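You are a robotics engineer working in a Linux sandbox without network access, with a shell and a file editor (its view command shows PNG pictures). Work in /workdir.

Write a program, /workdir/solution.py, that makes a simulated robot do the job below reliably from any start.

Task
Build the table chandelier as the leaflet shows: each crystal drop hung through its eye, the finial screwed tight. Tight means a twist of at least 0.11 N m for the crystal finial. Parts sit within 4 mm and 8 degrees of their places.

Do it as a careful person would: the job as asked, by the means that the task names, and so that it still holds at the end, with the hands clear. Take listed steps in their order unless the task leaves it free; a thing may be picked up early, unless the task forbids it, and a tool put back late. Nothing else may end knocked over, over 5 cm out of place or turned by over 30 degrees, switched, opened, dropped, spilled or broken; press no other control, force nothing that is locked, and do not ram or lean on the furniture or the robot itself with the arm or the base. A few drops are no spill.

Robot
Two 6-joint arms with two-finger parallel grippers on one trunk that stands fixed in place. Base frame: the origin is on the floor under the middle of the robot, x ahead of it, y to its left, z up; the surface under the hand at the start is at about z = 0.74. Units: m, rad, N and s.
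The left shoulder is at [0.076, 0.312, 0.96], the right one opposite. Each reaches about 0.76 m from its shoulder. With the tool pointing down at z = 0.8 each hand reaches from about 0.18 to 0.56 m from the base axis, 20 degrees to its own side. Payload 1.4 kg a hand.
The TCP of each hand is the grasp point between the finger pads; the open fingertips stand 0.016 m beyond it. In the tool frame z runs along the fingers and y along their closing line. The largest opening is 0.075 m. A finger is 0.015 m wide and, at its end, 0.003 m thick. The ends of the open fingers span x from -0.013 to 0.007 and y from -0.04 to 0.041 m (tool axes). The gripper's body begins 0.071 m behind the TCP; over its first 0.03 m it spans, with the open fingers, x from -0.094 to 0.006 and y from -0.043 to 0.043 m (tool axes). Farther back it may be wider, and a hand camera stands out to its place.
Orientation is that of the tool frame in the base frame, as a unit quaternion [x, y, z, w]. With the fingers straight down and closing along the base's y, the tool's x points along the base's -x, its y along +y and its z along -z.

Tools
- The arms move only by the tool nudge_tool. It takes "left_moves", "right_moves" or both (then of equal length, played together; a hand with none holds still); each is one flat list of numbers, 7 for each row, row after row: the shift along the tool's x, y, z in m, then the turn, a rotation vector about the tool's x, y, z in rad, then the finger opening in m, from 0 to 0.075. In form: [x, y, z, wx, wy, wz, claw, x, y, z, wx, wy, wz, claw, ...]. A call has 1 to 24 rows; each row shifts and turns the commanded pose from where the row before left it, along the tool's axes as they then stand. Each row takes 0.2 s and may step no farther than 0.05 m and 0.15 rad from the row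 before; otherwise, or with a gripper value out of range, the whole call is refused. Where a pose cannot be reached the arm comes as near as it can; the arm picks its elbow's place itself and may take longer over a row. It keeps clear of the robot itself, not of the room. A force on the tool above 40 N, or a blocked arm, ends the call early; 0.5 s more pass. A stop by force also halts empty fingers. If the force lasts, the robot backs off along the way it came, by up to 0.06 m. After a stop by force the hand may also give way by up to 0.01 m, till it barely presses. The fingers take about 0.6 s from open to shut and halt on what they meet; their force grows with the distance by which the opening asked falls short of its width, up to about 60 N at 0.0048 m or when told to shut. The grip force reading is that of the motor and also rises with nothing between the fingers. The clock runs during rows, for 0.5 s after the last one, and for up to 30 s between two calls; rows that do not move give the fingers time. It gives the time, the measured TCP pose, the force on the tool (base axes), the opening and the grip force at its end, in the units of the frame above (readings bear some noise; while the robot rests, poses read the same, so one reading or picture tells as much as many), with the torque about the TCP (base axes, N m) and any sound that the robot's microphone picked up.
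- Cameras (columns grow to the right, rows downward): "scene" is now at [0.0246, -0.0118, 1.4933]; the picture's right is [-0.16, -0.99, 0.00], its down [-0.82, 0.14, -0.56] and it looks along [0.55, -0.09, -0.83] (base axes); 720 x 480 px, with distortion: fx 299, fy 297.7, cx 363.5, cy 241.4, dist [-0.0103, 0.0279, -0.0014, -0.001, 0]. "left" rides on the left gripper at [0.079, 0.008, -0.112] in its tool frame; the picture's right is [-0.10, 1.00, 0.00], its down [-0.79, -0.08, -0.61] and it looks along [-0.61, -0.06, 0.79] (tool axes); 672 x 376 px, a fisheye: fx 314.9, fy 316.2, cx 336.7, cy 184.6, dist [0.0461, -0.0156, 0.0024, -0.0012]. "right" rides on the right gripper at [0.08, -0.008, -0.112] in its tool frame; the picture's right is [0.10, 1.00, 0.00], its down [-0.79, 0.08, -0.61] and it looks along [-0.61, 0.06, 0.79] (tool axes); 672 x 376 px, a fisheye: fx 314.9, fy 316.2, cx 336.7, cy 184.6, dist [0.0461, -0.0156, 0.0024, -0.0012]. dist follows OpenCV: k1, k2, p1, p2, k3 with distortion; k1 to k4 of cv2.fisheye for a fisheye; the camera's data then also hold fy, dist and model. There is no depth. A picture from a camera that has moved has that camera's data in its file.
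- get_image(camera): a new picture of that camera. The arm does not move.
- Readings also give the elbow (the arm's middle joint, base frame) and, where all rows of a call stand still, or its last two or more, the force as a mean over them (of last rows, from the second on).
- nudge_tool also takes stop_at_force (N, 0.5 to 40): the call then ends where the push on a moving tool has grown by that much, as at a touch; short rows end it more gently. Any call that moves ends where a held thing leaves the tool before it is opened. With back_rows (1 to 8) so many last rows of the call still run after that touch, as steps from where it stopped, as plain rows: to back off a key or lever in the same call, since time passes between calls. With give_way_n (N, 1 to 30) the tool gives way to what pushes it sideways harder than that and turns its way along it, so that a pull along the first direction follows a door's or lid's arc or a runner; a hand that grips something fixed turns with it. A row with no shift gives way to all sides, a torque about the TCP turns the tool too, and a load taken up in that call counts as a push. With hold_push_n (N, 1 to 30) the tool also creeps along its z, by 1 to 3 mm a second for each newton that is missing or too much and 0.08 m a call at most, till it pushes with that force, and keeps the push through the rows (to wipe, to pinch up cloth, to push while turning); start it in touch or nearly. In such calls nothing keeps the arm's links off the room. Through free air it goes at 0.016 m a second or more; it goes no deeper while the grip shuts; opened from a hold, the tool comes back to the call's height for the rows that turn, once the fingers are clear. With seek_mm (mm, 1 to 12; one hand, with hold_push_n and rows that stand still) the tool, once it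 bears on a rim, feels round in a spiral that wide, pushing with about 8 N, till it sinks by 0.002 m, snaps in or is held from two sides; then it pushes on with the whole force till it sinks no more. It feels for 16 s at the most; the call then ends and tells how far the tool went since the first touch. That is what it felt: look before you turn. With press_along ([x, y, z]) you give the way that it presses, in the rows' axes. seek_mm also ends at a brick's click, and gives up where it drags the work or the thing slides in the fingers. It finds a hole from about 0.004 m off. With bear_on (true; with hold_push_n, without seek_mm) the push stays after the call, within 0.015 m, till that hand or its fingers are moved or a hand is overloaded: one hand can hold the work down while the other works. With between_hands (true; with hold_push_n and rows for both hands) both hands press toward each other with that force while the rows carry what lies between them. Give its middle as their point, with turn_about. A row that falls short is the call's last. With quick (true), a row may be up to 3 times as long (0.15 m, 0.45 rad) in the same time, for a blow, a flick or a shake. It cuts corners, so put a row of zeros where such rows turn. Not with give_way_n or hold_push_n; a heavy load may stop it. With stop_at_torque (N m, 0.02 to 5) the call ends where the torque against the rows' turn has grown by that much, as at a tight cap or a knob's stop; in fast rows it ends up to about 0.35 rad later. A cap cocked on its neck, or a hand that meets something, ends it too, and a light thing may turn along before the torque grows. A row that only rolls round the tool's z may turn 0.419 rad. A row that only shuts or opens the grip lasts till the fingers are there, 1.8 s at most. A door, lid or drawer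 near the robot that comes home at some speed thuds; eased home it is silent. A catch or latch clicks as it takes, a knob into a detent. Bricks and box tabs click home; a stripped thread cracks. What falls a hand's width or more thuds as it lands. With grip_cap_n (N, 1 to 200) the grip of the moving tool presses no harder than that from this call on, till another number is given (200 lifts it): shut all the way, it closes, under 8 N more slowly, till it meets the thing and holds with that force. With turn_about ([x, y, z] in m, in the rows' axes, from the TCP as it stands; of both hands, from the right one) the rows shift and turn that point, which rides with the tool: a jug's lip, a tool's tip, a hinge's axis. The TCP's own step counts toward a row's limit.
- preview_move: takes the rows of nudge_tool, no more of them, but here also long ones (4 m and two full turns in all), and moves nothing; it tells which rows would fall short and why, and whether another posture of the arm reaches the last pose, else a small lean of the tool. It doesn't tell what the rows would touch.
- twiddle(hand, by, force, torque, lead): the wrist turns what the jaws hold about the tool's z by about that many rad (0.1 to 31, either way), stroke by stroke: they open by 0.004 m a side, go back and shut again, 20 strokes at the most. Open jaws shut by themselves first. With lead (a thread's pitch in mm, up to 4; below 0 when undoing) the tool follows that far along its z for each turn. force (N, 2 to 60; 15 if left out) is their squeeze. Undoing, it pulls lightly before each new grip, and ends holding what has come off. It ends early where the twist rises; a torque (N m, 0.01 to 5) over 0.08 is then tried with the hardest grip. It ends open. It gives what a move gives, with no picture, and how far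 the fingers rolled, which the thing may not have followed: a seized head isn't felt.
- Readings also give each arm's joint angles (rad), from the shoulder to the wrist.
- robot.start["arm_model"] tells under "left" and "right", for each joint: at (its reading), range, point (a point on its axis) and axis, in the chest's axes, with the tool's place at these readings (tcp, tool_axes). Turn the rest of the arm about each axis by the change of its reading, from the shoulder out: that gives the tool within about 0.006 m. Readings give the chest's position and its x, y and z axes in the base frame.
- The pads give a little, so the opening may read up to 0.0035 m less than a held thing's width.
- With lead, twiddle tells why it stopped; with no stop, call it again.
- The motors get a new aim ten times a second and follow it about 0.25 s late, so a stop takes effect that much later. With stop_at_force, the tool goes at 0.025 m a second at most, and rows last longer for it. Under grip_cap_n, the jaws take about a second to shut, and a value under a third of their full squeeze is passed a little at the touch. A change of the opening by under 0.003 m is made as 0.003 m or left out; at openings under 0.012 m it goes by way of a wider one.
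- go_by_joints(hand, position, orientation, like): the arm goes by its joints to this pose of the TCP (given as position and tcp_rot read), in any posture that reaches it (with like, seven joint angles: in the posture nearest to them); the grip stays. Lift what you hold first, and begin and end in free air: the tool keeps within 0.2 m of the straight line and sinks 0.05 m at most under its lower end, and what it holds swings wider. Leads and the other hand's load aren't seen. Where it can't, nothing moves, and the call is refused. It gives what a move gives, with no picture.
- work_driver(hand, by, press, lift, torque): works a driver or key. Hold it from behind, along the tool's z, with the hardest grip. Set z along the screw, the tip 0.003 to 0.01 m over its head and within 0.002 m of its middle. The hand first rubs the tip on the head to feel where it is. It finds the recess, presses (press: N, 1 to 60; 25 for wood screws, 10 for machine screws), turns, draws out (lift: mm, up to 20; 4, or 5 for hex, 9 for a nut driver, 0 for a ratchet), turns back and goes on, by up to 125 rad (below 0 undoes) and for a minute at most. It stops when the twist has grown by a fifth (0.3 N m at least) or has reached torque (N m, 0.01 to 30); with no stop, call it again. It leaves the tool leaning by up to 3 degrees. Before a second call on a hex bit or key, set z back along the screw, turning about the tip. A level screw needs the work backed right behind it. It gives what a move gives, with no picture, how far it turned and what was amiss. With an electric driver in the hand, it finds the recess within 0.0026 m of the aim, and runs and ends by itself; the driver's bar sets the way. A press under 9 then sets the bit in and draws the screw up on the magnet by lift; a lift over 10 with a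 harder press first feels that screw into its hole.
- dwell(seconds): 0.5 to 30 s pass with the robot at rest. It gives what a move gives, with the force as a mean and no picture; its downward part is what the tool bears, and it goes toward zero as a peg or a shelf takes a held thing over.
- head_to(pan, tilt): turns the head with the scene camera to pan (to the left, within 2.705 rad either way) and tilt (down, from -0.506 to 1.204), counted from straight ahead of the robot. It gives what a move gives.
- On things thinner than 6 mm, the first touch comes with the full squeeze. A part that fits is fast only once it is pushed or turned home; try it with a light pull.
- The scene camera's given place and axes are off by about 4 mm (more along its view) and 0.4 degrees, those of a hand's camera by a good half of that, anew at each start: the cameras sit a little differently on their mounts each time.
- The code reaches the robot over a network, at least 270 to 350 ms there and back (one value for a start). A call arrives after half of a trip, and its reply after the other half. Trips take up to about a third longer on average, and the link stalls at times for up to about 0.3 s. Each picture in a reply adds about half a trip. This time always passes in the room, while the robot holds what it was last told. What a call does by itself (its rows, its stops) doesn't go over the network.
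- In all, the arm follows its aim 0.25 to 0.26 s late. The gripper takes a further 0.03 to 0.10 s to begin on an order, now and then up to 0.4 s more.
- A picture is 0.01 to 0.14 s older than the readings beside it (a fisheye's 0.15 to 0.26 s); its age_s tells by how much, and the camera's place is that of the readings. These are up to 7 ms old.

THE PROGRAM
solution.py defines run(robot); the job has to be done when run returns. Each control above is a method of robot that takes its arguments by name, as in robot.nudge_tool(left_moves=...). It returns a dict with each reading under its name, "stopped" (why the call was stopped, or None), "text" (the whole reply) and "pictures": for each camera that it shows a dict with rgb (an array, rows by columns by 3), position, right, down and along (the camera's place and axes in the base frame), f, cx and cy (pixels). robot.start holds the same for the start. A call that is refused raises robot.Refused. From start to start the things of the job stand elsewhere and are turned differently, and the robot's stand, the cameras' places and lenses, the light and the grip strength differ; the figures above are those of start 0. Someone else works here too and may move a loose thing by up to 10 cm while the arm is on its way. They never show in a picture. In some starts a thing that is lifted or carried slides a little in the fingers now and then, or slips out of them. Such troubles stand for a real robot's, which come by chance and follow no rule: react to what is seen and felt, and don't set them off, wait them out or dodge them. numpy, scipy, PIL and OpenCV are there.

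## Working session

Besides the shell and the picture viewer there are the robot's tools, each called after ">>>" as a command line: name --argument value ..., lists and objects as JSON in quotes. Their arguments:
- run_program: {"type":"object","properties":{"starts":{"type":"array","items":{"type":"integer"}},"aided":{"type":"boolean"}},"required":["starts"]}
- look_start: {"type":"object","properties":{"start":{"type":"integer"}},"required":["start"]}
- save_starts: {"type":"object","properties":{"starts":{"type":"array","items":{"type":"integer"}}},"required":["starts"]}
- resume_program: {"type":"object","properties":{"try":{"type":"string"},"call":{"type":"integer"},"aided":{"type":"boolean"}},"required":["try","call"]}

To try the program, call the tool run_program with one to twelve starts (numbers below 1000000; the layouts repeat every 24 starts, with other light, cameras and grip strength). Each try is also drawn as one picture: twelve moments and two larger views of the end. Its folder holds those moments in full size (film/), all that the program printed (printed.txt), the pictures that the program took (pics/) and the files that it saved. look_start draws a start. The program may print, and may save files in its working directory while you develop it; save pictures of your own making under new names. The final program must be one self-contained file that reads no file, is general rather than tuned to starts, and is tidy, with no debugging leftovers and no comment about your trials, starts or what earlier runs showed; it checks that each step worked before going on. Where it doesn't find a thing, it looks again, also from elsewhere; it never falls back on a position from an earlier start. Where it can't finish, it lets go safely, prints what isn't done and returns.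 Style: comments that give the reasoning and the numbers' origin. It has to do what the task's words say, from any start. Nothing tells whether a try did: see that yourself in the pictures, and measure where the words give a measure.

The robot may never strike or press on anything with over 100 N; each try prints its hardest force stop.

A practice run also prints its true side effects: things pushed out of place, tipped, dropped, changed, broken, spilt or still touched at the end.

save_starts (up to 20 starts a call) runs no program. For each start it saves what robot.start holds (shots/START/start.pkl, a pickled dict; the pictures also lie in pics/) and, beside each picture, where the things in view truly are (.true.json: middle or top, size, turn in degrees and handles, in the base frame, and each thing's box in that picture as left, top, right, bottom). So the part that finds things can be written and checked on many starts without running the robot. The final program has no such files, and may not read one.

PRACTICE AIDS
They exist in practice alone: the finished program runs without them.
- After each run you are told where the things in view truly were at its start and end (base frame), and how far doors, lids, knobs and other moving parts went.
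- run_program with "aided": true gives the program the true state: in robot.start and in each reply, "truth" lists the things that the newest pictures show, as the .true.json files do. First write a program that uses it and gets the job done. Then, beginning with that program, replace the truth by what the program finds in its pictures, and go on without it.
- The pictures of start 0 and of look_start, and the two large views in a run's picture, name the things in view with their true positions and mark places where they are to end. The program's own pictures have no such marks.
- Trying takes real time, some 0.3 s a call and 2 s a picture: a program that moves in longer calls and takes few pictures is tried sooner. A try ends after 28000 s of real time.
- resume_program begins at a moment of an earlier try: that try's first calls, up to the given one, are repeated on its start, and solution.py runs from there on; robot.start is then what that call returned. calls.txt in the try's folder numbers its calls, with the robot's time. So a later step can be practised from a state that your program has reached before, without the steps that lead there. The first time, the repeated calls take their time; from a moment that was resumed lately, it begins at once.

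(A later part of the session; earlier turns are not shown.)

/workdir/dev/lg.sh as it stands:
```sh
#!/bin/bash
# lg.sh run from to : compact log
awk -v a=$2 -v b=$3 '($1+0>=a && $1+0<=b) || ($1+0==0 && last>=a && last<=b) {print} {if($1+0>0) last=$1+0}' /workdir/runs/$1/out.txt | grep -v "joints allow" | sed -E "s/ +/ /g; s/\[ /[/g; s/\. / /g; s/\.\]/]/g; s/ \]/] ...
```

View /workdir/runs/032_start66/film.png

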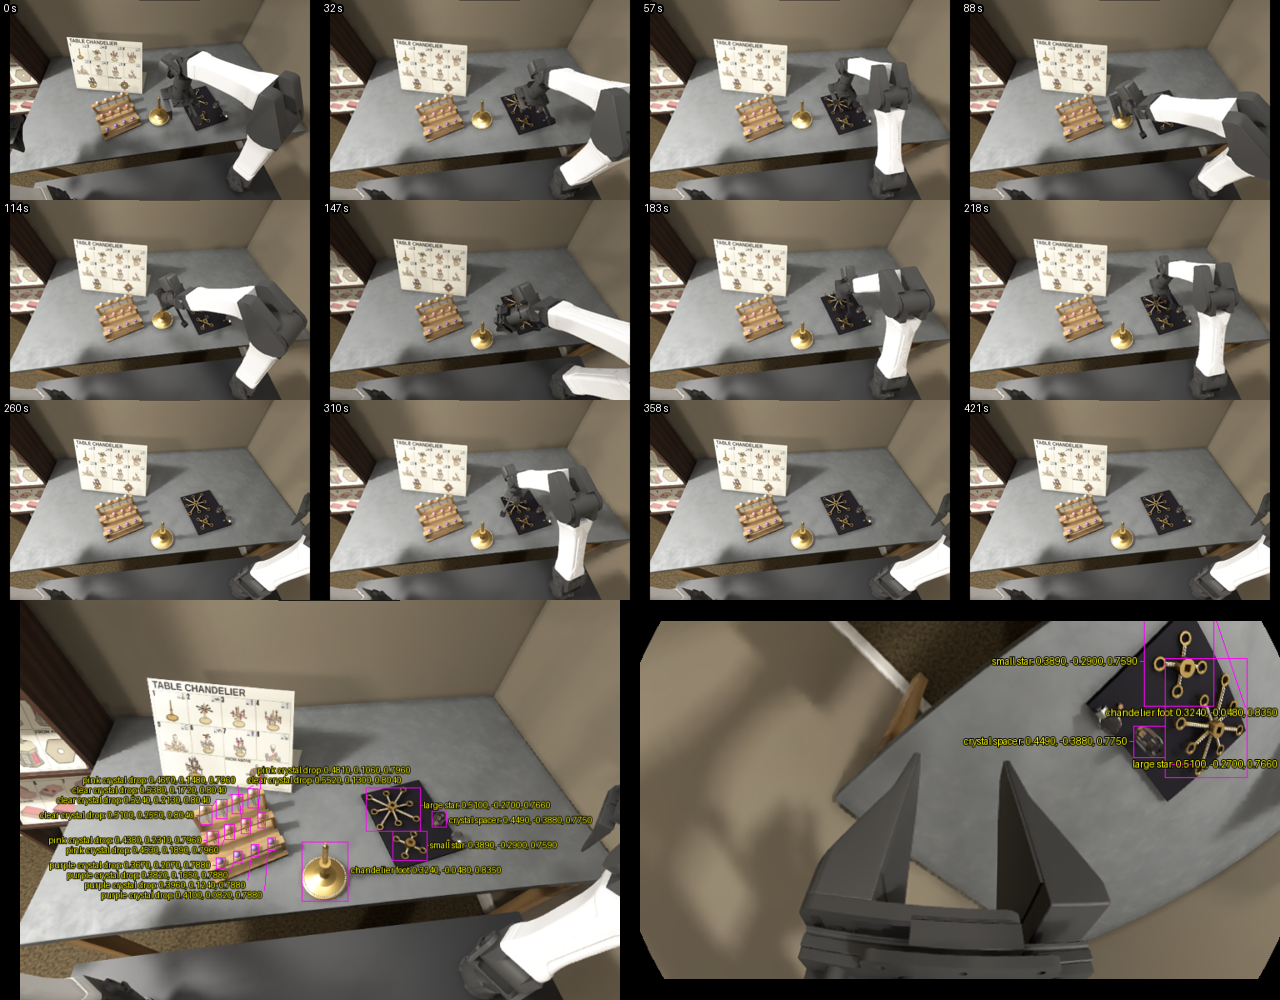

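```bash
cd /workdir && W=200 dev/lg.sh 032_start66 72 92; echo; W=200 dev/lg.sh 032_start53 74 98; cat src/20_shapes.py | sed -n 60,174p
```

```text
 72 161.3 mv r 3 at [263 -48 942] [15 30] err [0.2 -0.5 0.7] [-0.1 -0.1 -0.2] w 0.00 tw -0.01
 73 161.3 see 073_right foot 0.76 35/61 sd [0.9 1.1 0.8] d [0.9 -1 -0] [-0.1 -0.1 0.1]
 74 164.1 mv r 3 at [263 -48 942] [15 30] err [-0.2 -0.5 -0.8] [-0.1 -0.1 -0.1] w 0.00 tw -0.01
 75 164.1 see 075_right foot 0.78 39/63 sd [0.7 0.8 0.6] d [-0.3 -0.5 -0.3] [0 0 -0.1]
 75 164.1 STEM 51.5
 75 164.1 truth []
 75 164.1 plan large star [-3 35] cpu 27
 76 166.0 claw r (0.0394,) -> 0.0398 0.1
 77 171.5 mv r 16 at [512 -273 818] [-3 35] err [-1.4 -1 0.6] [-0.2 -0.1 -0.8] w 0.00 tw -0.05
 78 171.5 see 078_right large star 0.78 168/357 sd [1.1 0.9 1] d [-0.8 1.2 -0.3] [0.1 0.1 0.1]
 79 174.8 mv r 7 at [512 -273 773] [-3 35] err [-1.9 0.3 -0.6] [0.1 0.3 0.1] w 0.00 tw 0.01
 80 174.8 see 080_right large star 0.64 233/382 sd [0.7 0.7 0.8] d [-0.5 -0.1 -0.6] [0 0.1 -0.1]
 81 177.2 mv r 2 at [511 -272 773] [-2 35] err [-0.4 -0.1 -0.2] [0 0.1 0.1] w 0.00 tw 0.02
 82 179.0 claw r (0, 35) -> 0.0257 33.6
 83 182.9 mv r 12 at [512 -272 808] [-2 35] err [0.8 0.4 1.9] [0 -0.2 0] w 0.94 tw 0.06
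 84 182.9 see 084_right see_load 0.66 245/388 sd [1 0.5 1] d [0.9 -0.4 0] [0.1 -0.3 -0.9]
 85 186.2 ! nudge_tool stopped in row 8 (right hand): the held thing left the tool; the commanded pose is now the measured one stopped in row 8 (right hand): the held thing left the tool; the commande
Trouble with the large star: the right arm was stopped: stopped in row 8 (right hand): the held thing left the tool; the commanded pose is now the measured one
 85 186.2 WITHDRAW left None 0.0749
 86 187.2 WITHDRAW right large star 0.0031
 88 189.4 claw r (0.014,) -> 0.014 0.1
 89 194.4 mv r 17 at [220 -530 1000] [-45 -0] err [-0.4 0.7 2.8] [-0.3 -0.2 0.1] w 0.00 tw 0.01
 91 195.7 see 091_scene mat 0.97 107/110 sd [5 5 0.3] d [-1.1 1.8 -0] [0 0 -0.4]
 91 195.7 see 091_scene rack 0.97 238/245 sd [5 5 0.3] d [0 -0.1 -0] [0 0 0]
 91 195.7 see 091_scene leaflet 0.87 141/163 sd [5 5 0.3] d [-0.1 0 0.1] [0 0 -0]
 91 195.7 see 091_scene foot 0.75 27/36 sd [5 5 0.3] d [4 -0.4 0] [0 0 0]
 91 195.7 see 091_scene large star 0.30 31/104 sd [5 5 0.3] d [0.6 3.2 0] [0 0 3.2]
 91 195.7 see 091_scene small star 0.95 57/60 sd [5 5 0.3] d [0.5 1.4 -0] [0 0 -0.6]
 91 195.7 SURVEY 0.24600000000000008 [('foot', [317.0, -41.0, 740.0], 52), ('large star', [512.0, -263.0, 750.0], -37), ('small star', [386.0, -283.0, 751.0], -33), ('spacer', [449.0, -380.0, 774.0], 
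 91 195.7 plan large star [-37 35] cpu 30
 92 199.8 claw r (0.0394,) -> 0.039 0.1

 74 163.4 mv r 7 at [326 5 926] [-35 45] err [0.2 -0.4 -0.3] [0 0.1 -0] w 0.00 tw 0.02
 75 163.4 see 075_right foot 0.80 40/106 sd [1.2 1.5 0.9] d [-0.7 -1.9 -0.2] [-0.2 0.1 -0.3]
 75 163.4 STEM 57.5
 75 163.4 truth []
 75 163.4 plan large star [15 35] cpu 25
 76 165.3 claw r (0.0394,) -> 0.0398 0.0
 77 171.4 mv r 19 at [548 -209 818] [15 35] err [-2.5 1 0.4] [-0.1 0.4 -0.5] w 0.00 tw -0.06
 78 171.4 see 078_right large star 0.69 179/351 sd [1 1 1.1] d [-0.3 -1.7 0.3] [-0.1 0 -0.1]
 79 173.8 mv r 2 at [548 -209 819] [15 35] err [-0.3 1 0.4] [0 0.1 0.2] w 0.00 tw -0.02
 80 176.7 mv r 7 at [548 -209 773] [15 35] err [0.2 -0.2 2.6] [-0.1 -0.3 0.2] w 0.00 tw 0.04
 81 176.7 see 081_right large star 0.66 227/365 sd [0.7 0.7 0.8] d [-0.6 0.8 -0.8] [0.1 0.1 0]
 82 179.0 mv r 2 at [548 -209 773] [15 35] err [1 -0.6 1.9] [-0.1 -0.3 0.2] w 0.00 tw 0.03
 83 180.9 mv r 2 at [548 -209 773] [15 35] err [0.6 0.2 1.2] [0 -0.2 0] w 0.00 tw 0.01
 84 182.7 mv r 2 at [548 -209 774] [15 35] err [-0.1 0 -0] [0 0 -0] w 0.00 tw 0.04
 85 184.7 claw r (0, 35) -> 0.0258 30.7
 86 188.6 mv r 12 at [548 -209 809] [15 35] err [2.2 0.4 2.2] [0.1 -0.3 -0] w 0.95 tw 0.07
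 87 188.6 see 087_right see_load 0.66 222/365 sd [1 0.5 1] d [-0.2 -0.4 -0.8] [-0.4 -0.2 0]
 88 192.1 ! nudge_tool stopped in row 7 (right hand): the held thing left the tool; the commanded pose is now the measured one stopped in row 7 (right hand): the held thing left the tool; the commande
Trouble with the large star: the right arm was stopped: stopped in row 7 (right hand): the held thing left the tool; the commanded pose is now the measured one
 88 192.1 WITHDRAW left None 0.075
 89 193.2 WITHDRAW right large star 0.0
 91 195.4 claw r (0.014,) -> 0.014 0.0
 92 200.6 mv r 18 at [220 -530 1000] [-45 -0] err [0.8 -0.8 4.8] [-0.9 -0.7 0.3] w 0.00 tw 0.02
 94 201.9 see 094_scene mat 1.00 93/93 sd [5 5 0.3] d [-0.1 1.7 -0] [0 0 -0.5]
 94 201.9 see 094_scene rack 0.89 181/203 sd [5 5 0.3] d [0.2 0 -0] [0 0 -0]
 94 201.9 see 094_scene leaflet 0.99 131/132 sd [5 5 0.3] d [0 0 0] [0 0 -0]
 94 201.9 see 094_scene foot 0.91 31/34 sd [5 5 0.3] d [1.2 -0.7 -0] [0 0 0.1]
 94 201.9 see 094_scene large star 0.64 68/107 sd [5 5 0.3] d [14.5 -5.6 0] [0 0 7.9]
 94 201.9 see 094_scene small star 0.67 39/58 sd [5 5 0.3] d [1.5 1.6 0] [0 0 -0.2]
 94 201.9 SURVEY 0.30400000000000016 [('foot', [374.0, -39.0, 740.0], 58), ('large star', [562.0, -209.0, 740.0], 53), ('small star', [423.0, -190.0, 750.0], 45), ('spacer', [463.0, -297.0, 774.0], 0)
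 94 201.9 plan large star [23 20] cpu 29
 95 205.9 claw r (0.0394,) -> 0.0391 0.2
 96 209.9 mv r 11 at [430 -443 906] [9 16] err [0.6 1 -0.6] [0 -0.1 0.1] w 0.00 tw 0.01
 97 213.4 mv r 10 at [530 -241 820] [55 30] err [0.9 -0.2 0.6] [0 0.1 0.1] w 0.00 tw -0.00
 98 213.4 see 098_right large star 0.49 141/301 sd [7.8 7.9 1.1] d [-3.9 6.4 7.7] [0.2 -1.1 0.8]
 98 213.4 see 098_right large star 0.52 148/298 sd [8.4 8.4 1.2] d [-4.3 6.1 8.1] [0.2 -1 0.8]
    return Part(stuff, form, np.vstack([r * ring + z * Z for r, z in profile]), pose(place), **more)


def ball(stuff, radius, place=(0, 0, 0), **more):
    profile = [(radius * np.sin(a), radius * np.cos(a)) for a in np.linspace(0, np.pi, 17)]
    return lathe(stuff, profile, place, form="ball", **more)


def block(stuff, xs, ys, zs, at=np.eye(4), **more):
    return Part(stuff, "box", [(x, y, z) for x in xs for y in ys for z in zs], at, **more)


def mm(*values):
    return np.array(values, float) * MM


def foot_parts(with_stem=True):
    """The square stem counts only while its yaw is known and the spacer's glass doesn't distort it."""
    side = np.array([-STEM_SIDE, STEM_SIDE]) / 2
    parts = [lathe("gold", mm((59.7, 0), (59.7, 5), (57, 8)), sides=64, trust=0.5),
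             lathe("white", mm((56, 8), (56, 11)), trust=0),
             lathe("gold", mm((51, 9), (26, 15), (11.2, 23.5)), trust=0),
             lathe("gold", mm((11.2, 23.5), (7.5, 37.3))),
             lathe("gold", mm((7.5, 37.3), (13.2, 52.8), (7.6, 67.8))),
             lathe("gold", mm((7.6, 67.8), (7.5, 81.6))),
             lathe("gold", [mm(7.5, 81.6), mm(13.5, 88.6), (13.7 * MM, COLLAR_TOP)]),
             lathe("gold", [(STEM_SIDE / 2, STEM_SHOULDER), (THREAD_RADIUS, THREAD_START)], trust=0),
             lathe("gold", [(THREAD_RADIUS, THREAD_START), (THREAD_RADIUS, STEM_TOP)])]
    joints = np.linspace(COLLAR_TOP, STEM_SHOULDER, 5)      # in lengths, so that they sort by depth
    return parts + [block("gold", side, side, zs, trust=float(with_stem)) for zs in zip(joints, joints[1:])]


def star_parts(eyes):
    parts = [lathe("gold", [(HUB_RADIUS, 0), (HUB_RADIUS, HUB_HEIGHT)])]
    for eye in eyes:
        parts.append(lathe("gold", [(EYE_RADIUS, 0), (EYE_RADIUS, EYE_TOP)], eye, hole=EYE_HOLE))
        parts.append(block("gold", (HUB_RADIUS, norm(eye) - EYE_RADIUS), mm(-2.5, 2.5), mm(0, 7),
                           spin(np.arctan2(eye[1], eye[0])), trust=0))
    return parts


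def drop_parts(colour, alone=False):
    """A drop about the middle of its bead. While it hangs in something, only the bead shows well."""
    reach = DROP_REACH[colour]
    return [ball({"clear": "white"}.get(colour, colour), BEAD_RADIUS, trust=1 - 0.5 * alone),
            lathe("gold", [(8.8 * MM, -BEAD_RISE), (8.8 * MM, 2.5 * MM - BEAD_RISE)], trust=float(alone)),
            lathe("gold", [(4.5 * MM, -BEAD_RISE), (4.5 * MM, -18 * MM)], trust=float(alone)),
            lathe("glass", [(5 * MM, -18 * MM), (5 * MM, 12 * MM - reach), (0, -reach)], trust=0.5 * alone)]


def rack_place(colour, hole):
    return np.array([RACK_ROWS[colour], RACK_HOLES[hole], RACK_TIPS + DROP_REACH[colour]])


def rack_parts():
    parts = [block("wood", mm(-100, 100), mm(-100, 100), mm(0, 10), trust=0.3)]
    for colour, x in RACK_ROWS.items():
        top, xs = rack_place(colour, 0)[2] - BEAD_RISE, x + mm(-11, 11)
        parts.append(block("wood", xs, mm(-100, 100), (top - 6 * MM, top), trust=0.3))
        parts += [block("wood", xs, ys, (10 * MM, top - 6 * MM), trust=0.3) for ys in mm((-100, -92), (92, 100))]
    return parts


def mat_parts():
    return [block("dark", mm(-130, 130), mm(-100, 100), (0, MAT_TOP - TABLE)),
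            *(lathe("wood", mm((4, 0), (4, 9)), peg, sides=8, trust=0) for peg in PEGS.values())]


def leaflet_parts():
    """An A3 sheet that leans back from its lower edge."""
    return [block("white", mm(0, 2), mm(-210, 210), mm(0, 297), pose(R=turn(LEAFLET_LEAN * Y)))]


def spacer_parts():
    """About its middle."""
    half = [(10 * MM, SPACER_HEIGHT / 2), (SPACER_RADIUS, 13 * MM)]
    return [lathe("glass", half + [(r, -z) for r, z in half])]


def finial_parts():
    """About the middle of its ball."""
    return [ball("glass", FINIAL_RADIUS),
            lathe("steel", [(SLEEVE_RADIUS, -SLEEVE_END), (SLEEVE_RADIUS, -12 * MM)])]


# A finger is a wedge, straight on the camera's side (x = 7) and slanted on the far
# side. Each row: z, the far edge's x, and how far the inner and the outer face lie
# beyond the opening.
FINGER = mm((15.1, -5.5, 0.14, 2.6), (-11.5, -27.7, 0.8, 7.3), (-48.7, -63.2, 3.75, 22.8), (-71, -94, 4, 24))


def gripper_parts(opening, side):
    """In the tool's frame; the left gripper (side 1) is the right one mirrored."""
    parts = [block("dark", mm(-94, 8), mm(-46, 46), mm(-92, -71), trust=0),
             block("dark", mm(-78, -10), mm(-34, 34), mm(-200, -92), trust=0),
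             block("dark", mm(-25, 10), side * (opening / 2 + mm(24, -35)), mm(-78, -64), trust=0)]
    for sign in (-1, 1):
        for k in range(3):
            corners = [(x, sign * (opening / 2 + y), z) for z, far, *ys in FINGER[k:k + 2] for x in (far, 7 * MM) for y in ys]
            parts.append(Part("dark", "box", corners, trust=float(k < 2)))
    return parts


CAMERA_PARTS = [block("dark", mm(64, 106), mm(-22, 22), mm(-142, -99), trust=0),
                block("dark", mm(-10, 70), mm(-12, 12), mm(-136, -112), trust=0)]
FINGER_RACKS = block("dark", mm(-94, 8), mm(-30, 30), mm(-78, -64), trust=0)      # all the room that they slide in

# The robot's own plate, shoulders and mast, as far out as it keeps its hands from them.
BODY_PARTS = [block("dark", (-0.3, 0.155), (-0.45, 0.45), (0.6, 0.89)), lathe("dark", [(0.08, 0.6), (0.08, 1.5)]),
              *(lathe("dark", [(0.085, 0.6), (0.085, 1.0)], (0.06, y, 0)) for y in (-0.3, 0.3))]

QUARTERS = radial(np.arange(4) * np.pi / 2)
EYES = {"pink": 54 * MM * QUARTERS @ turn(45 * DEG * Z).T,      # in their star's frame, whose
        "clear": 76 * MM * QUARTERS,                            # axes are those of its square hole
        "purple": 38 * MM * QUARTERS}
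```

```bash
cd /workdir && W=200 dev/lg.sh 032_start70 30 100 | cut -c1-190
```

```text
 30 86.0 mv r 3 at [476 -63 912] [45 45] err [0 -1.1 -0.5] [-0.3 -0.1 -0.2] w 0.00 tw -0.01
 31 86.0 see 031_right foot 0.90 54/153 sd [1.2 1.1 1.1] d [0.9 -3 -0.3] [-0.1 0 -0.5]
 32 89.2 mv r 3 at [472 -55 913] [30 45] err [-1.1 -0.6 -2] [-0.3 0.2 -0.2] w 0.00 tw -0.03
 33 89.2 see 033_right foot 0.90 56/141 sd [1 1 1] d [-0.5 -0.4 -0.5] [0 0.1 -0.1]
 34 92.3 mv r 3 at [470 -45 913] [15 45] err [-0.3 -0.6 -0.8] [-0.1 0 -0.1] w 0.00 tw -0.05
 35 92.3 see 035_right foot 0.94 59/147 sd [1 1.1 1.1] d [0.7 -1.2 0.6] [0 -0.1 -0.1]
 36 95.2 mv r 3 at [470 -45 913] [15 45] err [-0.6 0.3 1.9] [-0.1 0 0.2] w 0.00 tw 0.03
 37 95.2 see 037_right foot 0.95 58/165 sd [0.8 0.7 0.8] d [-0.5 -0.8 -0.7] [-0.1 0.1 -0]
 38 99.5 mv r 6 at [480 -19 913] [-30 45] err [1.5 -3 1.7] [-0.1 -0.2 -0.4] w 0.00 tw 0.03
 39 99.5 see 039_right foot 0.97 59/165 sd [1.1 1.3 1.2] d [0.7 -0.4 0.8] [0.1 -0.1 0.1]
 39 99.5 STEM 34.5
 39 99.5 truth []
 40 101.7 claw r (0.0257,) -> 0.0255 0.0
 41 107.5 mv r 13 at [477 -66 923] [35 45] err [-1.3 2 -0.6] [0 0.2 -0.3] w 0.00 tw -0.04
 42 107.5 see 042_right foot 0.92 121/246 sd [1.2 1.1 1.3] d [1.1 -1 0.7] [0 -0.1 -1.3]
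 43 110.1 mv r 2 at [477 -65 922] [33 45] err [-0.2 -0.2 -0.2] [-0.1 0 0.1] w 0.00 tw 0.02
 44 113.2 mv r 8 at [505 -45 888] [33 45] err [-0.4 -0.4 0.7] [-0.2 -0.3 0.1] w 0.00 tw 0.03
 45 113.2 see 045_right foot 0.86 152/307 sd [0.9 0.9 0.9] d [-0.9 0.6 -0.3] [0.1 0.1 0.9]
 46 115.8 mv r 2 at [505 -46 889] [34 45] err [0 -0.1 0] [0 0 -0] w 0.00 tw -0.02
 47 117.5 claw r (0, 200) -> 0.01 49.7
 48 121.2 mv r 9 at [506 -45 898] [34 45] err [-0.5 -0.6 -5.8] [-0.2 0 -0.1] w 6.58 tw -0.03
 49 123.1 mv r 2 at [506 -46 898] [34 45] err [-0.9 -0.5 -5.5] [-0.3 0.3 0.1] w 6.52 tw 0.02
 50 125.0 mv r 2 at [506 -45 898] [34 45] err [-1.2 -0.3 -5.6] [-0.2 0.4 0] w 6.49 tw 0.06
 51 126.9 mv r 2 at [506 -45 898] [34 45] err [-1.6 -0.9 -5.6] [-0.4 0.4 0.1] w 6.51 tw -0.00
 52 128.8 mv r 2 at [506 -45 898] [34 45] err [-1.8 -1.1 -4.8] [-0.4 0.7 -0] w 6.61 tw -0.02
 53 130.7 mv r 2 at [506 -45 898] [34 45] err [-1.8 -1.1 -4.7] [-0.3 0.6 -0] w 6.66 tw -0.03
 54 132.6 mv r 2 at [506 -45 898] [34 45] err [-1.7 -1 -4] [-0.2 0.5 0] w 6.70 tw 0.01
 55 136.9 mv r 14 at [410 -54 895] [45 45] err [-0.4 -0.3 -2.9] [-0.4 0.5 -0.1] w 6.79 tw -0.06
 56 141.2 mv r 13 at [325 -62 897] [54 45] err [1.2 0.5 0.3] [0.1 0 -0.2] w 6.78 tw -0.02
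 57 144.8 mv r 11 at [325 -62 885] [54 45] err [-0.4 -0.1 6.2] [0.1 -0.2 0] w 6.78 tw -0.05
 60 148.8 claw r (0.0257,) -> 0.0259 0.0
 61 151.9 mv r 8 at [303 -91 926] [55 45] err [-0.8 0.7 2.8] [0.3 -0.4 0.3] w 0.00 tw 0.04
 62 154.8 mv r 4 at [297 -118 924] [72 45] err [-0.7 -1.3 -0.4] [0 0.2 0.2] w 0.00 tw 0.02
 63 154.8 see 063_right foot 0.95 37/89 sd [8 7.6 1.3] d [-0.1 0.1 1.1] [0.1 0 0.7]
 64 157.7 mv r 3 at [297 -118 924] [72 45] err [1 0.5 4.1] [0.5 -0.9 0.1] w 0.00 tw 0.01
 65 157.7 see 065_right foot 0.95 37/113 sd [0.9 1.1 0.8] d [-0.4 -1 -0.2] [0 0.1 0.5]
 66 160.7 mv r 3 at [297 -119 924] [72 45] err [-0.9 -0.1 -0.2] [0 0.1 0] w 0.00 tw -0.01
 67 160.7 see 067_right foot 0.83 29/92 sd [0.8 0.8 0.6] d [0.7 0 0.3] [0 0 -0.3]
 68 163.9 mv r 3 at [297 -119 924] [72 45] err [0.2 0.4 0.7] [0.1 -0.1 0] w 0.00 tw 0.05
 69 163.9 see 069_right foot 0.95 37/95 sd [0.6 0.7 0.6] d [0 -0.1 0.3] [0 0 0.1]
 70 169.2 mv r 9 at [255 -67 957] [12 30] err [-0.5 -1.6 -0.6] [-0.1 0 -0.2] w 0.00 tw -0.04
 71 169.2 see 071_right foot 0.75 39/60 sd [1.2 1.5 1] d [1.1 -1.3 0.4] [0 -0.1 -0.3]
Trouble with the large star: the right hand finds no free way
 71 169.2 WITHDRAW left None 0.0751
 72 172.2 WITHDRAW right None 0.0259
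 74 177.8 mv r 9 at [297 -120 924] [72 45] err [0.3 0.6 1.8] [0.2 -0.4 -0.1] w 0.00 tw 0.05
 75 177.8 see 075_right foot 0.82 33/100 sd [1.3 1 1] d [0 0.2 0.2] [0 0 -0.2]
 76 180.7 mv r 3 at [297 -120 924] [72 45] err [0.5 0.7 0.8] [-0.1 0.2 0] w 0.00 tw -0.01
 77 180.7 see 077_right foot 0.93 38/94 sd [0.8 0.7 0.7] d [0.3 0.2 0.4] [0 -0.1 0]
 78 183.8 mv r 3 at [297 -120 924] [72 45] err [-0.4 0.6 1.3] [0.1 -0.3 0.1] w 0.00 tw -0.01
 79 183.8 see 079_right foot 0.98 40/98 sd [0.6 0.6 0.5] d [-0.6 0.1 -0.2] [0 0 0.2]
 80 186.9 mv r 3 at [297 -120 924] [72 45] err [-1.2 0 -2.4] [-0.3 0.5 0.1] w 0.00 tw 0.00
 81 186.9 see 081_right foot 0.92 34/86 sd [0.6 0.6 0.5] d [-0.5 0.1 -0] [0 0 0.2]
 82 192.2 mv r 9 at [255 -68 957] [12 30] err [-0.4 -2.1 -0.2] [-0.1 0.1 -0.3] w 0.00 tw 0.01
 83 192.2 see 083_right foot 0.81 38/56 sd [1 1.3 0.9] d [0.3 -0.1 0] [0 0 -0.3]
 84 195.4 mv r 3 at [255 -68 957] [12 30] err [-0.3 0.1 -0.5] [0 0.1 -0] w 0.00 tw -0.02
 85 195.4 see 085_right foot 0.76 37/58 sd [0.6 0.7 0.5] d [-0.6 0.5 -0.3] [0 0 0.1]
Trouble with the large star: the stem does not show well enough
 85 195.4 WITHDRAW left None 0.0751
 86 197.2 WITHDRAW right None 0.0259
 88 202.9 mv r 9 at [297 -120 924] [72 45] err [-0.6 0.9 2] [0.2 -0.2 0.3] w 0.00 tw 0.06
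 89 202.9 see 089_right foot 0.88 35/99 sd [1.2 0.9 1] d [-1.1 0.7 0.1] [0.1 0 0.3]
 90 205.8 mv r 3 at [296 -120 924] [72 45] err [-0.5 0.5 -1] [-0.1 0.3 0.1] w 0.00 tw 0.02
 91 205.8 see 091_right foot 0.86 32/90 sd [0.7 0.6 0.6] d [0 0.1 0.1] [0 0 -0]
 92 208.8 mv r 3 at [296 -120 924] [72 45] err [1.1 -0.6 0.6] [0 -0.1 -0.2] w 0.00 tw 0.01
 93 208.8 see 093_right foot 0.87 34/92 sd [0.6 0.6 0.5] d [0.7 0 0.4] [0 -0.1 -0.1]
 94 212.0 mv r 3 at [296 -120 924] [72 45] err [-0.3 -0.4 -0.5] [0 0.1 -0] w 0.00 tw 0.02
 95 212.0 see 095_right foot 0.87 33/87 sd [0.6 0.5 0.5] d [0.5 -0.1 0.3] [0 -0.1 -0.1]
 96 217.3 mv r 9 at [255 -68 957] [12 30] err [-2.1 1.5 0.1] [-0.1 0.5 -0] w 0.00 tw 0.01
 97 217.3 see 097_right foot 0.72 31/56 sd [1 1.2 0.9] d [-0.2 0.3 -0.1] [0 0 0.1]
 98 220.5 mv r 3 at [255 -68 957] [12 30] err [-0.7 0.5 1.6] [0.2 0.1 -0.2] w 0.00 tw 0.01
 99 220.5 see 099_right foot 0.81 39/56 sd [0.7 0.7 0.6] d [-0.2 0.1 -0.2] [0 0 0]
Trouble with the large star: the stem does not show well enough
 99 220.5 WITHDRAW left None 0.0751
 100 222.3 WITHDRAW right None 0.0259
```

```bash
cd /workdir && cat src/30_vision.py
```

```text
# ---------------------------------------------------------------------------
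# Seeing: a thing's outline is drawn from its parts, looked for in the picture
# over a grid of poses, and then fitted to the picture's edges.
# ---------------------------------------------------------------------------

# The colour measure that falls across the outline of each stuff, going outward.
# Outlines of other stuffs are sought as any edge of colour or brightness.
ANY, YELLOW, MAGENTA = range(3)
SHOWS_IN = {"gold": YELLOW, "wood": YELLOW, "pink": MAGENTA, "purple": MAGENTA}


def sample(image, pixels):
    """Interpolated values at an (n, m, 2) array of pixels; 0 outside the image."""
    return cv2.remap(image, pixels.astype(np.float32), None, cv2.INTER_LINEAR)


class Picture:
    def __init__(self, data, camera=None):
        self.focal = np.array([data["f"], data["fy"]])
        self.centre = np.array([data["cx"], data["cy"]])
        self.dist, self.fisheye = data["dist"], data["model"] == "fisheye"
        self.camera = camera if camera is not None else pose(
            data["position"], Rotation.from_matrix(np.c_[data["right"], data["down"], data["along"]]).as_matrix())
        self.rgb = data["rgb"].astype(np.float32)
        red, green, blue = cv2.split(self.rgb)
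        # Colour measures are taken relative to the brightness, so that shade and
        # gleam change them little; the 70 keeps dark places from counting too much.
        light = ((red + green + blue) / 3 + 70) * 0.75
        self.measures = {ANY: 0.6 * np.log(self.rgb + 25),
                         YELLOW: ((red + green) / 2 - blue) / light,
                         MAGENTA: 1.5 * ((red + blue) / 2 - green) / light}
        self.clear = np.zeros(red.shape, np.uint8)      # 1 where the gripper hides nothing
        self.clear[4:-4, 4:-4] = 1
        self.fields = {}

    @property
    def eye(self):
        return self.camera[:3, 3]

    def project(self, points):
        x, y, z = np.moveaxis((points - self.eye) @ self.camera[:3, :3], -1, 0)
        k = self.dist
        if self.fisheye:
            r = np.hypot(x, y) + 1e-9
            a = np.arctan2(r, z)
            s = a * a
            gain = a * (1 + s * (k[0] + s * (k[1] + s * (k[2] + s * k[3])))) / r
            x, y = x * gain, y * gain
        else:
            x, y = np.clip([x, y] / np.maximum(z, 1e-3), -2, 2)
            s = x * x + y * y
            gain = 1 + s * (k[0] + s * (k[1] + s * k[4]))
            x, y = (x * gain + 2 * k[2] * x * y + k[3] * (s + 2 * x * x),
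                    y * gain + 2 * k[3] * x * y + k[2] * (s + 2 * y * y))
        return np.stack([x, y], -1) * self.focal + self.centre

    def across(self, points, outward):
        """Pixels of outline points, the outward direction there, and pixels per metre along it."""
        pixels = self.project(points)
        step = (self.project(points + 1e-4 * outward) - pixels) / 1e-4
        return pixels, unit(step), norm(step)

    def look_up(self, image, pixels):
        column, row = np.moveaxis(np.rint(pixels).astype(np.intp), -1, 0)
        return image[np.clip(row, 0, image.shape[0] - 1), np.clip(column, 0, image.shape[1] - 1)]

    def hide(self, parts, T, margin=3):
        cover = np.zeros_like(self.clear)
        for part in parts:
            paint(cover, [self.project(silhouette(part, T, self)[0])], 1)
        self.clear[cv2.dilate(cover, np.ones((2 * margin + 1,) * 2, np.uint8)) > 0] = 0
        self.fields = {}

    def field(self, measure, blur):
        """The edges' directions as complex numbers of size up to 1, so that a faint
        edge counts nearly as much as a strong one. Edges that may go either way
        have their angle doubled: clutter then adds up to nothing for them too."""
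        if (measure, blur) not in self.fields:
            smooth = cv2.GaussianBlur(self.measures[measure], (0, 0), max(0.7, 0.6 * blur))
            slope = -(cv2.Sobel(smooth, -1, 1, 0) + 1j * cv2.Sobel(smooth, -1, 0, 1)) / 8
            if measure == ANY:
                field = (slope ** 2).sum(2) / ((np.abs(slope) ** 2).sum(2) + (0.02 / blur) ** 2)
            else:
                field = slope / np.hypot(np.abs(slope), 0.08 / blur)
            field = field * self.clear
            self.fields[measure, blur] = cv2.GaussianBlur(field.real, (0, 0), 0.4 * blur) \
                + 1j * cv2.GaussianBlur(field.imag, (0, 0), 0.4 * blur)
        return self.fields[measure, blur]

    def glitter(self):
        """How much fine detail there is at each pixel: 0.25 for the camera's grain, up to 1."""
        if "glitter" not in self.fields:
            grey = np.log(self.rgb.mean(2) + 25)
            detail = np.abs(cv2.GaussianBlur(grey, (0, 0), 0.7) - cv2.GaussianBlur(grey, (0, 0), 1.5))
            detail = cv2.GaussianBlur(detail, (0, 0), 1.2)
            self.fields["glitter"] = np.where(self.clear, detail / (detail + 3 * np.median(detail) + 1e-4), np.nan)
        return self.fields["glitter"]


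def paint(image, loops, value):
    cv2.fillPoly(image, [np.rint(8 * loop).astype(np.int32) for loop in loops if len(loop)], value, shift=3)


def silhouette(part, T, picture, spacing=3.0):
    """Points round a part's outline, `spacing` pixels apart, and the outward directions."""
    points = carry(T @ part.at, part.points) - picture.eye
    middle = points.mean(0)
    flat = points @ turn_between(Z, middle)
    hull = cv2.convexHull((flat[:, :2] / np.maximum(flat[:, 2:], 1e-3)).astype(np.float32), returnPoints=False).ravel()
    loop = points[np.r_[hull, hull[0]]]
    along = np.r_[0, np.cumsum(norm(np.diff(unit(loop), axis=0)))]
    count = max(8, int(along[-1] * picture.focal[0] / spacing))
    where = np.interp((np.arange(count) + 0.5) * along[-1] / count, along, np.arange(len(loop)))
    first = np.minimum(where.astype(int), len(hull) - 1)
    side = loop[first + 1] - loop[first]
    points = loop[first] + (where - first)[:, None] * side
    outward = unit(np.cross(points, side))
    return points + picture.eye, outward * -np.sign(outward @ middle)[:, None]


def opening_outline(part, T, picture, spacing=3.0):
    """The same for what is seen through a ring: the near half of its hole's upper
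    edge and the far half of its lower edge, as far as neither hides the other."""
    T = T @ part.at
    eye, height = carry(inverse(T), picture.eye), 2 * part.half[2] - 0.7 * MM      # the hole is chamfered
    overlap = height * norm(eye[:2]) / max(eye[2], 1e-6) / (2 * part.hole)
    if overlap > 0.7:
        return np.empty((0, 3)), np.empty((0, 3))
    count = max(3, int(2 * np.arccos(overlap) * part.hole * picture.focal[0] / norm(eye) / spacing))
    arc = radial(np.arctan2(eye[1], eye[0]) + np.arccos(overlap) * np.linspace(-1, 1, count + 2)[1:-1])
    points = np.vstack([part.hole * arc + height * Z, -part.hole * arc])
    inward = unit(np.cross(points - eye, np.cross(Z, points)))
    inward *= -np.sign(np.sum(inward[:, :2] * points[:, :2], 1))[:, None]
    return carry(T, points), inward @ T[:3, :3].T


class Outline:
    """The stretches of a thing's outline that should show in a picture, in the
    thing's frame. All parts, with those of `others` (pairs of parts and pose),
    are painted from far to near; a stretch counts where nothing covers it and
    what lies behind it is of another colour."""

    def __init__(self, picture, parts, T, others=(), spacing=3.0):
        drawn = [(part, T, True) for part in parts]
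        drawn += [(part, where, False) for more, where in others for part in more]
        # Along a ray, what is nearer the camera's height is nearer the camera.
        ways = np.array([carry(where @ part.at, part.middle) for part, where, _ in drawn]) - picture.eye
        drawn = [drawn[k] for k in np.argsort(-np.abs(ways[:, 2]) - 0.1 * norm(ways))]
        layers, stuffs, found = np.zeros(picture.clear.shape, np.int16), [""], []
        for part, where, own in drawn:
            loops = [silhouette(part, where, picture, spacing)]
            if part.hole:
                loops.append(opening_outline(part, where, picture, spacing))
            if part.stuff != "glass" or part.trust:
                paint(layers, [picture.project(points) for points, _ in loops], len(stuffs))
            if own and part.trust:
                found += [np.c_[points, outward, np.tile([len(stuffs), SHOWS_IN.get(part.stuff, ANY), part.trust],
                                                         (len(points), 1))] for points, outward in loops]
            stuffs.append(str(SHOWS_IN.get(part.stuff, part.stuff)))
        found, stuffs = np.vstack(found), np.array(stuffs)
        layer = found[:, 6].astype(int)
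        pixels, normals, _ = picture.across(found[:, :3], found[:, 3:6])
        inside, outside = (picture.look_up(layers, pixels + step * normals) for step in (-1.5, 2.0))
        found = found[(inside <= layer) & (outside <= layer) & ((stuffs[outside] != stuffs[layer]) | (outside == layer))]
        self.points, self.outward = carry(inverse(T), found[:, :3]), found[:, 3:6] @ T[:3, :3]
        self.measure, self.trust = found[:, 7].astype(int), found[:, 8]

    def at(self, T):
        return carry(T, self.points), self.outward @ T[:3, :3].T

    def scores(self, picture, T, shifts, blur, most=120):
        """How well the picture's edges bear the outline out (1: fully) for each shift."""
        points, outward = self.at(T)
        chosen = np.unique(np.linspace(0, len(points) - 1, min(most, len(points))).astype(int))
        total = np.zeros(len(shifts))
        for measure in np.unique(self.measure[chosen]):
            some = chosen[self.measure[chosen] == measure]
            pixels, normals, _ = picture.across(points[some] + shifts[:, None], outward[some])
            direction = (normals[..., 0] - 1j * normals[..., 1]) ** (2 if measure == ANY else 1)
            total += (picture.look_up(picture.field(measure, blur), pixels) * direction).real.sum(1)
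        return total / max(len(chosen), 1)

    def glitters(self, picture, T, shifts, most=48):
        """For each shift, how much more fine detail there is just inside the outline than a little outside. Cut
        glass has a faint edge but glitters all along it, as a shadow does not; uneven rims count for less."""
        chosen = np.unique(np.linspace(0, len(self.points) - 1, min(most, len(self.points))).astype(int))
        points, outward = (values[chosen] for values in self.at(T))
        inside, outside = (picture.look_up(picture.glitter(), picture.project(points + way * outward + shifts[:, None]))
                           for way in mm(-1, 4.5))
        contrast = np.nan_to_num(inside - outside)
        return contrast.mean(1) - contrast.std(1) / 2

    def edges(self, picture, T, reach):
        """For each point: how many pixels outward the best edge within `reach` lies, its
        strength, how the point's pixel goes with a change of pose, and whether it's in view."""
        points, outward = self.at(T)
        pixels, normals, scale = picture.across(points, outward)
        steps = np.arange(-reach - 1.5, reach + 1.6, 0.5)
        lines = pixels[:, None] + steps[:, None] * normals[:, None]
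        falls = np.zeros((len(points), len(steps) - 4))
        for measure in np.unique(self.measure):
            values = sample(picture.measures[measure], lines[self.measure == measure])
            fall = values[:, :-4] - values[:, 4:]
            falls[self.measure == measure] = norm(fall) if measure == ANY else fall
        steps = steps[3:-3]
        before, here, after = falls[:, :-2], falls[:, 1:-1], falls[:, 2:]
        peaks = np.where((here >= before) & (here > after), here, 0)
        best = np.arange(len(points)), np.argmax(peaks * np.exp(-0.4 * (steps / reach) ** 2), 1)
        fine = 0.25 * (before - after)[best] / np.minimum((before - 2 * here + after)[best], -1e-6)
        offsets = steps[best[1]] + np.clip(fine, -0.25, 0.25)
        in_view = picture.look_up(picture.clear, pixels) > 0
        slopes = scale[:, None] * np.c_[outward, np.cross(points - T[:3, 3], outward)]
        return offsets, np.maximum(peaks[best], 0), slopes, in_view


class Fit:
    """The pose that best agrees with the picture's edges and with what was known
    before (`expected`, with covariance `doubt`), begun from `start`.
    `share` is the part of the outline in view that has an edge within a pixel."""

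    def __init__(self, picture, parts, expected, doubt, start=None, others=(), reaches=(4, 2.5, 1.5, 1.5)):
        self.pose, self.doubt = expected if start is None else start, doubt
        self.share = self.count = self.in_view = 0
        # A seventh unknown: blur makes all of an outline look up to half a pixel fatter or thinner.
        known = np.zeros((7, 7))
        known[:6, :6], known[6, 6] = np.linalg.inv(doubt), 1 / 0.4 ** 2
        for round_, reach in enumerate(reaches):
            if round_ < 2:
                self.outline = Outline(picture, parts, self.pose, others)
            if len(self.outline.points) < 6:
                return
            offsets, strength, slopes, in_view = self.outline.edges(picture, self.pose, reach)
            slopes = np.c_[slopes, np.ones(len(slopes))]
            sure = in_view * self.outline.trust * np.clip(strength / 0.15, 0, 1) ** 2
            # An edge is good to a third of a pixel; neighbours err alike, so that all
            # together count as no more than some thirty independent ones.
            sure = sure / 0.33 ** 2 / max(3, sure.sum() / 30)
            off = np.r_[change_between(expected, self.pose), 0]
            change = np.zeros(7)
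            for width in np.geomspace(reach, 0.35 * reach, 4):
                weights = sure / (1 + ((offsets - slopes @ change) / width) ** 2) ** 2
                normal = known + slopes.T @ (weights[:, None] * slopes)
                change = np.linalg.solve(normal, slopes.T @ (weights * offsets) - known @ off)
            self.pose, self.doubt = changed(self.pose, change[:6]), np.linalg.inv(normal)[:6, :6]
        agreed = in_view & (strength > 0.05) & (np.abs(offsets - slopes @ change) < 1)
        self.count, self.in_view = agreed.sum(), in_view.sum()
        self.share = self.count / max(self.in_view, 1)


def best_fit(fits):
    return max(fits, key=lambda fit: fit.count * fit.share)


def grid(reach, step):
    """Level shifts, `step` apart, within `reach` (one number, or one for x and one for y)."""
    xs, ys = (step * np.arange(-int(r / step), int(r / step) + 1) for r in np.broadcast_to(reach, 2))
    return np.stack(np.meshgrid(xs, ys, [0.0]), -1).reshape(-1, 3)


def search(picture, parts, poses, shifts, step, keep=1, apart=0.02):
    """The best of all `poses` moved by all `shifts` (which lie `step` apart), as a list
    of up to `keep` pairs of score and pose, no two nearer than `apart`."""
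    blur = max(1.0, round(1.4 * step * picture.focal[0] / norm(poses[0][:3, 3] - picture.eye)) / 2)
    scores = np.array([Outline(picture, parts, T).scores(picture, T, shifts, blur) for T in poses])
    which, scores, best = scores.argmax(0), scores.max(0), []
    while len(best) < keep and scores.max() > 0:
        k = scores.argmax()
        best.append((scores[k], shifted(poses[which[k]], shifts[k])))
        scores[norm(shifts - shifts[k]) < apart] = 0
    return best


def locate(picture, parts, expected, doubt, others=()):
    """Fit a thing that is known roughly. Where the doubt spans more pixels than
    a fit pulls in, it is first searched for across the view, at several
    distances and turns, and the best three finds are fitted."""
    way = expected[:3, 3] - picture.eye
    axes = turn_between(Z, way)
    sideways, upways, depth = np.sqrt(np.diag(axes.T @ doubt[:3, :3] @ axes))
    step = 2.5 * norm(way) / picture.focal[0]
    size = max(norm(carry(part.at, part.middle)[:2]) for part in parts)
    swing = np.sqrt(doubt[5, 5]) * size
    if max(sideways, upways, swing) < step / 2:
        return Fit(picture, parts, expected, doubt, others=others)
    depths = grid([min(1.5 * depth, 0.03), 0], 0.05 * norm(way))[:, 0]
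    yaws = grid([2.5 * swing, 0], 1.5 * step)[:, 0] / max(size, step)
    shifts = grid(np.minimum(3.5 * np.array([sideways, upways]), 0.06), step) @ axes.T
    finds = [find for d in depths for yaw in yaws for find in
             search(picture, parts, [changed(expected, np.r_[d * unit(way), yaw * Z])], shifts, step)]
    finds = sorted(finds, key=lambda find: -find[0])[:3] or [(0, expected)]
    return best_fit(Fit(picture, parts, expected, doubt, start, others, (6, 4, 2.5, 1.5, 1.5)) for _, start in finds)


def spread(shift, turn_):
    """A covariance from the standard deviations of a shift (mm) and a turn (degrees)."""
    return np.diag(np.r_[np.broadcast_to(shift, 3) * MM, np.broadcast_to(turn_, 3) * DEG] ** 2)
```

```bash
cd /workdir && grep -n "Trouble" runs/032_start55/out.txt | cut -c1-150; W=170 dev/lg.sh 032_start55 44 175 | grep -v " see .*_scene" | awk 'NR<=30 || /mv r .* w [1-9]/ || /Trouble|WITHDRAW|claw|STEM|SURVEY|!/' | cut -c1-170 | head -90
```

```text
75:Trouble with the large star: the right arm was stopped: stopped in row 12 (right hand): the arm was blocked; the commanded pose is now the measured
131:Trouble with the large star: the right arm was stopped: stopped in row 14 (right hand): the arm was blocked; the commanded pose is now the measure
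 44 106.6 mv r 2 at [565 47 912] [6 60] err [0.2 0.2 0.2] [-0.1 -0.1 0.2] w 0.00 tw -0.04
 45 109.7 mv r 8 at [609 51 887] [6 60] err [0 0.3 2] [0.2 -0.1 -0] w 0.00 tw -0.08
 46 109.7 see 046_right foot 0.97 171/383 sd [1 1.1 1.2] d [0.3 -0.3 0.3] [0.1 0 0.6]
 47 112.2 mv r 2 at [608 51 888] [6 60] err [-1 -0.5 -0.5] [-0.1 0.3 -0.1] w 0.00 tw -0.02
 48 114.0 mv r 2 at [609 51 887] [7 60] err [-0.7 -0.5 0.6] [-0.1 0.2 -0] w 0.00 tw 0.04
 49 115.7 claw r (0, 200) -> 0.0099 54.1
 50 119.8 ! nudge_tool stopped in row 12 (right hand): the arm was blocked; the commanded pose is now the measured one stops so far: 1 | stopped in row 12 (right hand): t
Trouble with the large star: the right arm was stopped: stopped in row 12 (right hand): the arm was blocked; the commanded pose is now the measured one
 50 119.8 WITHDRAW left None 0.075
 51 120.8 ! go_by_joints None stops so far: 1
 51 120.8 WITHDRAW right foot 0.0098
 52 121.9 ! go_by_joints None stops so far: 1
 53 123.0 ! nudge_tool None stops so far: 1
 54 124.0 ! nudge_tool None stops so far: 1
 55 125.3 ! nudge_tool None stops so far: 1
 55 125.3 claw r (0.0257,) -> 0.0258 0.0
 56 128.4 ! nudge_tool None stops so far: 1
 56 128.4 mv r 8 at [566 46 913] [7 60] err [0.9 -0.7 0.5] [0 -0.2 -0.2] w 0.00 tw -0.07
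 57 132.7 ! nudge_tool None stops so far: 1
 57 132.7 mv r 9 at [574 1 925] [63 45] err [0 -1.2 -0.9] [-0.1 0.2 -0] w 0.00 tw -0.01
 58 132.7 see 058_right foot 0.91 51/98 sd [8 7.7 1.4] d [-1.1 -2.3 2.3] [0.2 -0.1 0.3]
 59 135.8 ! nudge_tool None stops so far: 1
 59 135.8 mv r 3 at [561 9 925] [47 45] err [0.3 1.3 0.8] [0.2 -0.2 0] w 0.00 tw -0.02
 60 135.8 see 060_right foot 0.83 39/112 sd [1.3 1.5 1.4] d [0.4 0 0] [0 0 0.4]
 61 138.9 ! nudge_tool None stops so far: 1
 61 138.9 mv r 3 at [552 23 925] [32 45] err [0.5 0.5 -1] [-0.1 0 -0.1] w 0.00 tw 0.06
 62 138.9 see 062_right foot 0.82 41/105 sd [1.1 1.3 1.2] d [1.6 -0.6 1.2] [0.1 -0.1 -0.1]
 63 142.0 ! nudge_tool None stops so far: 1
 63 142.0 mv r 3 at [548 39 925] [17 45] err [0.5 0.1 2.5] [0.1 -0.4 -0.1] w 0.00 tw -0.04
 64 142.0 see 064_right foot 0.81 42/120 sd [1.1 1.2 1.2] d [0.1 -0.1 0.1] [0 0 0.1]
 65 145.0 ! nudge_tool None stops so far: 1
 67 147.8 ! nudge_tool None stops so far: 1
 68 147.8 STEM 5.5
 69 149.6 ! nudge_tool None stops so far: 1
 69 149.6 claw r (0.0257,) -> 0.0258 0.2
 70 154.5 ! nudge_tool None stops so far: 1
 72 161.3 ! nudge_tool None stops so far: 1
 73 162.5 ! nudge_tool None stops so far: 1
 75 166.9 ! nudge_tool None stops so far: 1
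 77 170.7 ! nudge_tool None stops so far: 1
 79 173.2 ! nudge_tool None stops so far: 1
 80 176.2 ! nudge_tool None stops so far: 1
 82 178.7 ! nudge_tool None stops so far: 1
 83 180.3 ! nudge_tool None stops so far: 1
 83 180.3 claw r (0, 200) -> 0.0099 54.0
 84 184.7 ! nudge_tool stopped in row 14 (right hand): the arm was blocked; the commanded pose is now the measured one stops so far: 2 | stopped in row 14 (right hand): t
Trouble with the large star: the right arm was stopped: stopped in row 14 (right hand): the arm was blocked; the commanded pose is now the measured one
 84 184.7 WITHDRAW left None 0.075
 85 185.8 ! go_by_joints None stops so far: 2
 85 185.8 WITHDRAW right foot 0.0098
 86 186.8 ! go_by_joints None stops so far: 2
 87 187.8 ! nudge_tool None stops so far: 2
 88 188.9 ! nudge_tool None stops so far: 2
 89 190.1 ! nudge_tool None stops so far: 2
 89 190.1 claw r (0.0257,) -> 0.0258 0.1
 90 193.2 ! nudge_tool None stops so far: 2
 91 197.6 ! nudge_tool None stops so far: 2
 93 200.5 ! nudge_tool None stops so far: 2
 95 203.5 ! nudge_tool None stops so far: 2
 97 206.5 ! nudge_tool None stops so far: 2
 99 209.5 ! nudge_tool None stops so far: 2
 101 212.3 ! nudge_tool None stops so far: 2
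 102 212.3 STEM 6.0
 103 214.0 ! nudge_tool None stops so far: 2
 103 214.0 claw r (0.0257,) -> 0.0258 0.1
 104 218.9 ! nudge_tool None stops so far: 2
 106 225.9 ! nudge_tool None stops so far: 2
 107 227.1 ! nudge_tool None stops so far: 2
 109 231.4 ! nudge_tool None stops so far: 2
 111 235.2 ! nudge_tool None stops so far: 2
 113 237.7 ! nudge_tool None stops so far: 2
 114 240.8 ! nudge_tool None stops so far: 2
 116 243.3 ! nudge_tool None stops so far: 2
 117 244.9 ! nudge_tool None stops so far: 2
 117 244.9 claw r (0, 200) -> 0.0099 54.5
 118 248.8 ! nudge_tool None stops so far: 2
 118 248.8 mv r 9 at [609 49 897] [7 55] err [0 0.5 -2.7] [-0.2 0 -0.1] w 6.99 tw -0.01
 119 250.7 ! nudge_tool None stops so far: 2
 119 250.7 mv r 2 at [609 50 897] [7 55] err [0.2 0.1 -2.2] [-0.1 0.1 0] w 7.08 tw -0.03
 120 252.6 ! nudge_tool None stops so far: 2
 120 252.6 mv r 2 at [609 50 897] [7 55] err [0 0 -2.6] [-0.1 0.2 -0] w 7.16 tw -0.03
 121 254.4 ! nudge_tool None stops so far: 2
 121 254.4 mv r 2 at [609 50 897] [7 55] err [0 0 -2.5] [-0.1 0.2 -0] w 7.22 tw -0.05
 122 256.3 ! nudge_tool None stops so far: 2
 122 256.3 mv r 2 at [609 50 897] [7 55] err [0 -0.1 -2.5] [-0.2 0.1 0.1] w 7.28 tw 0.02
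 123 258.2 ! nudge_tool None stops so far: 2
 123 258.2 mv r 2 at [609 50 897] [7 55] err [-0.5 0.8 -2] [-0.1 0.1 0.1] w 7.33 tw 0.01
 124 260.1 ! nudge_tool None stops so far: 2
 124 260.1 mv r 2 at [609 50 897] [6 55] err [0.3 -0.4 -1.9] [0 0.2 0.1] w 7.42 tw -0.04
 125 264.9 ! nudge_tool None stops so far: 2
```

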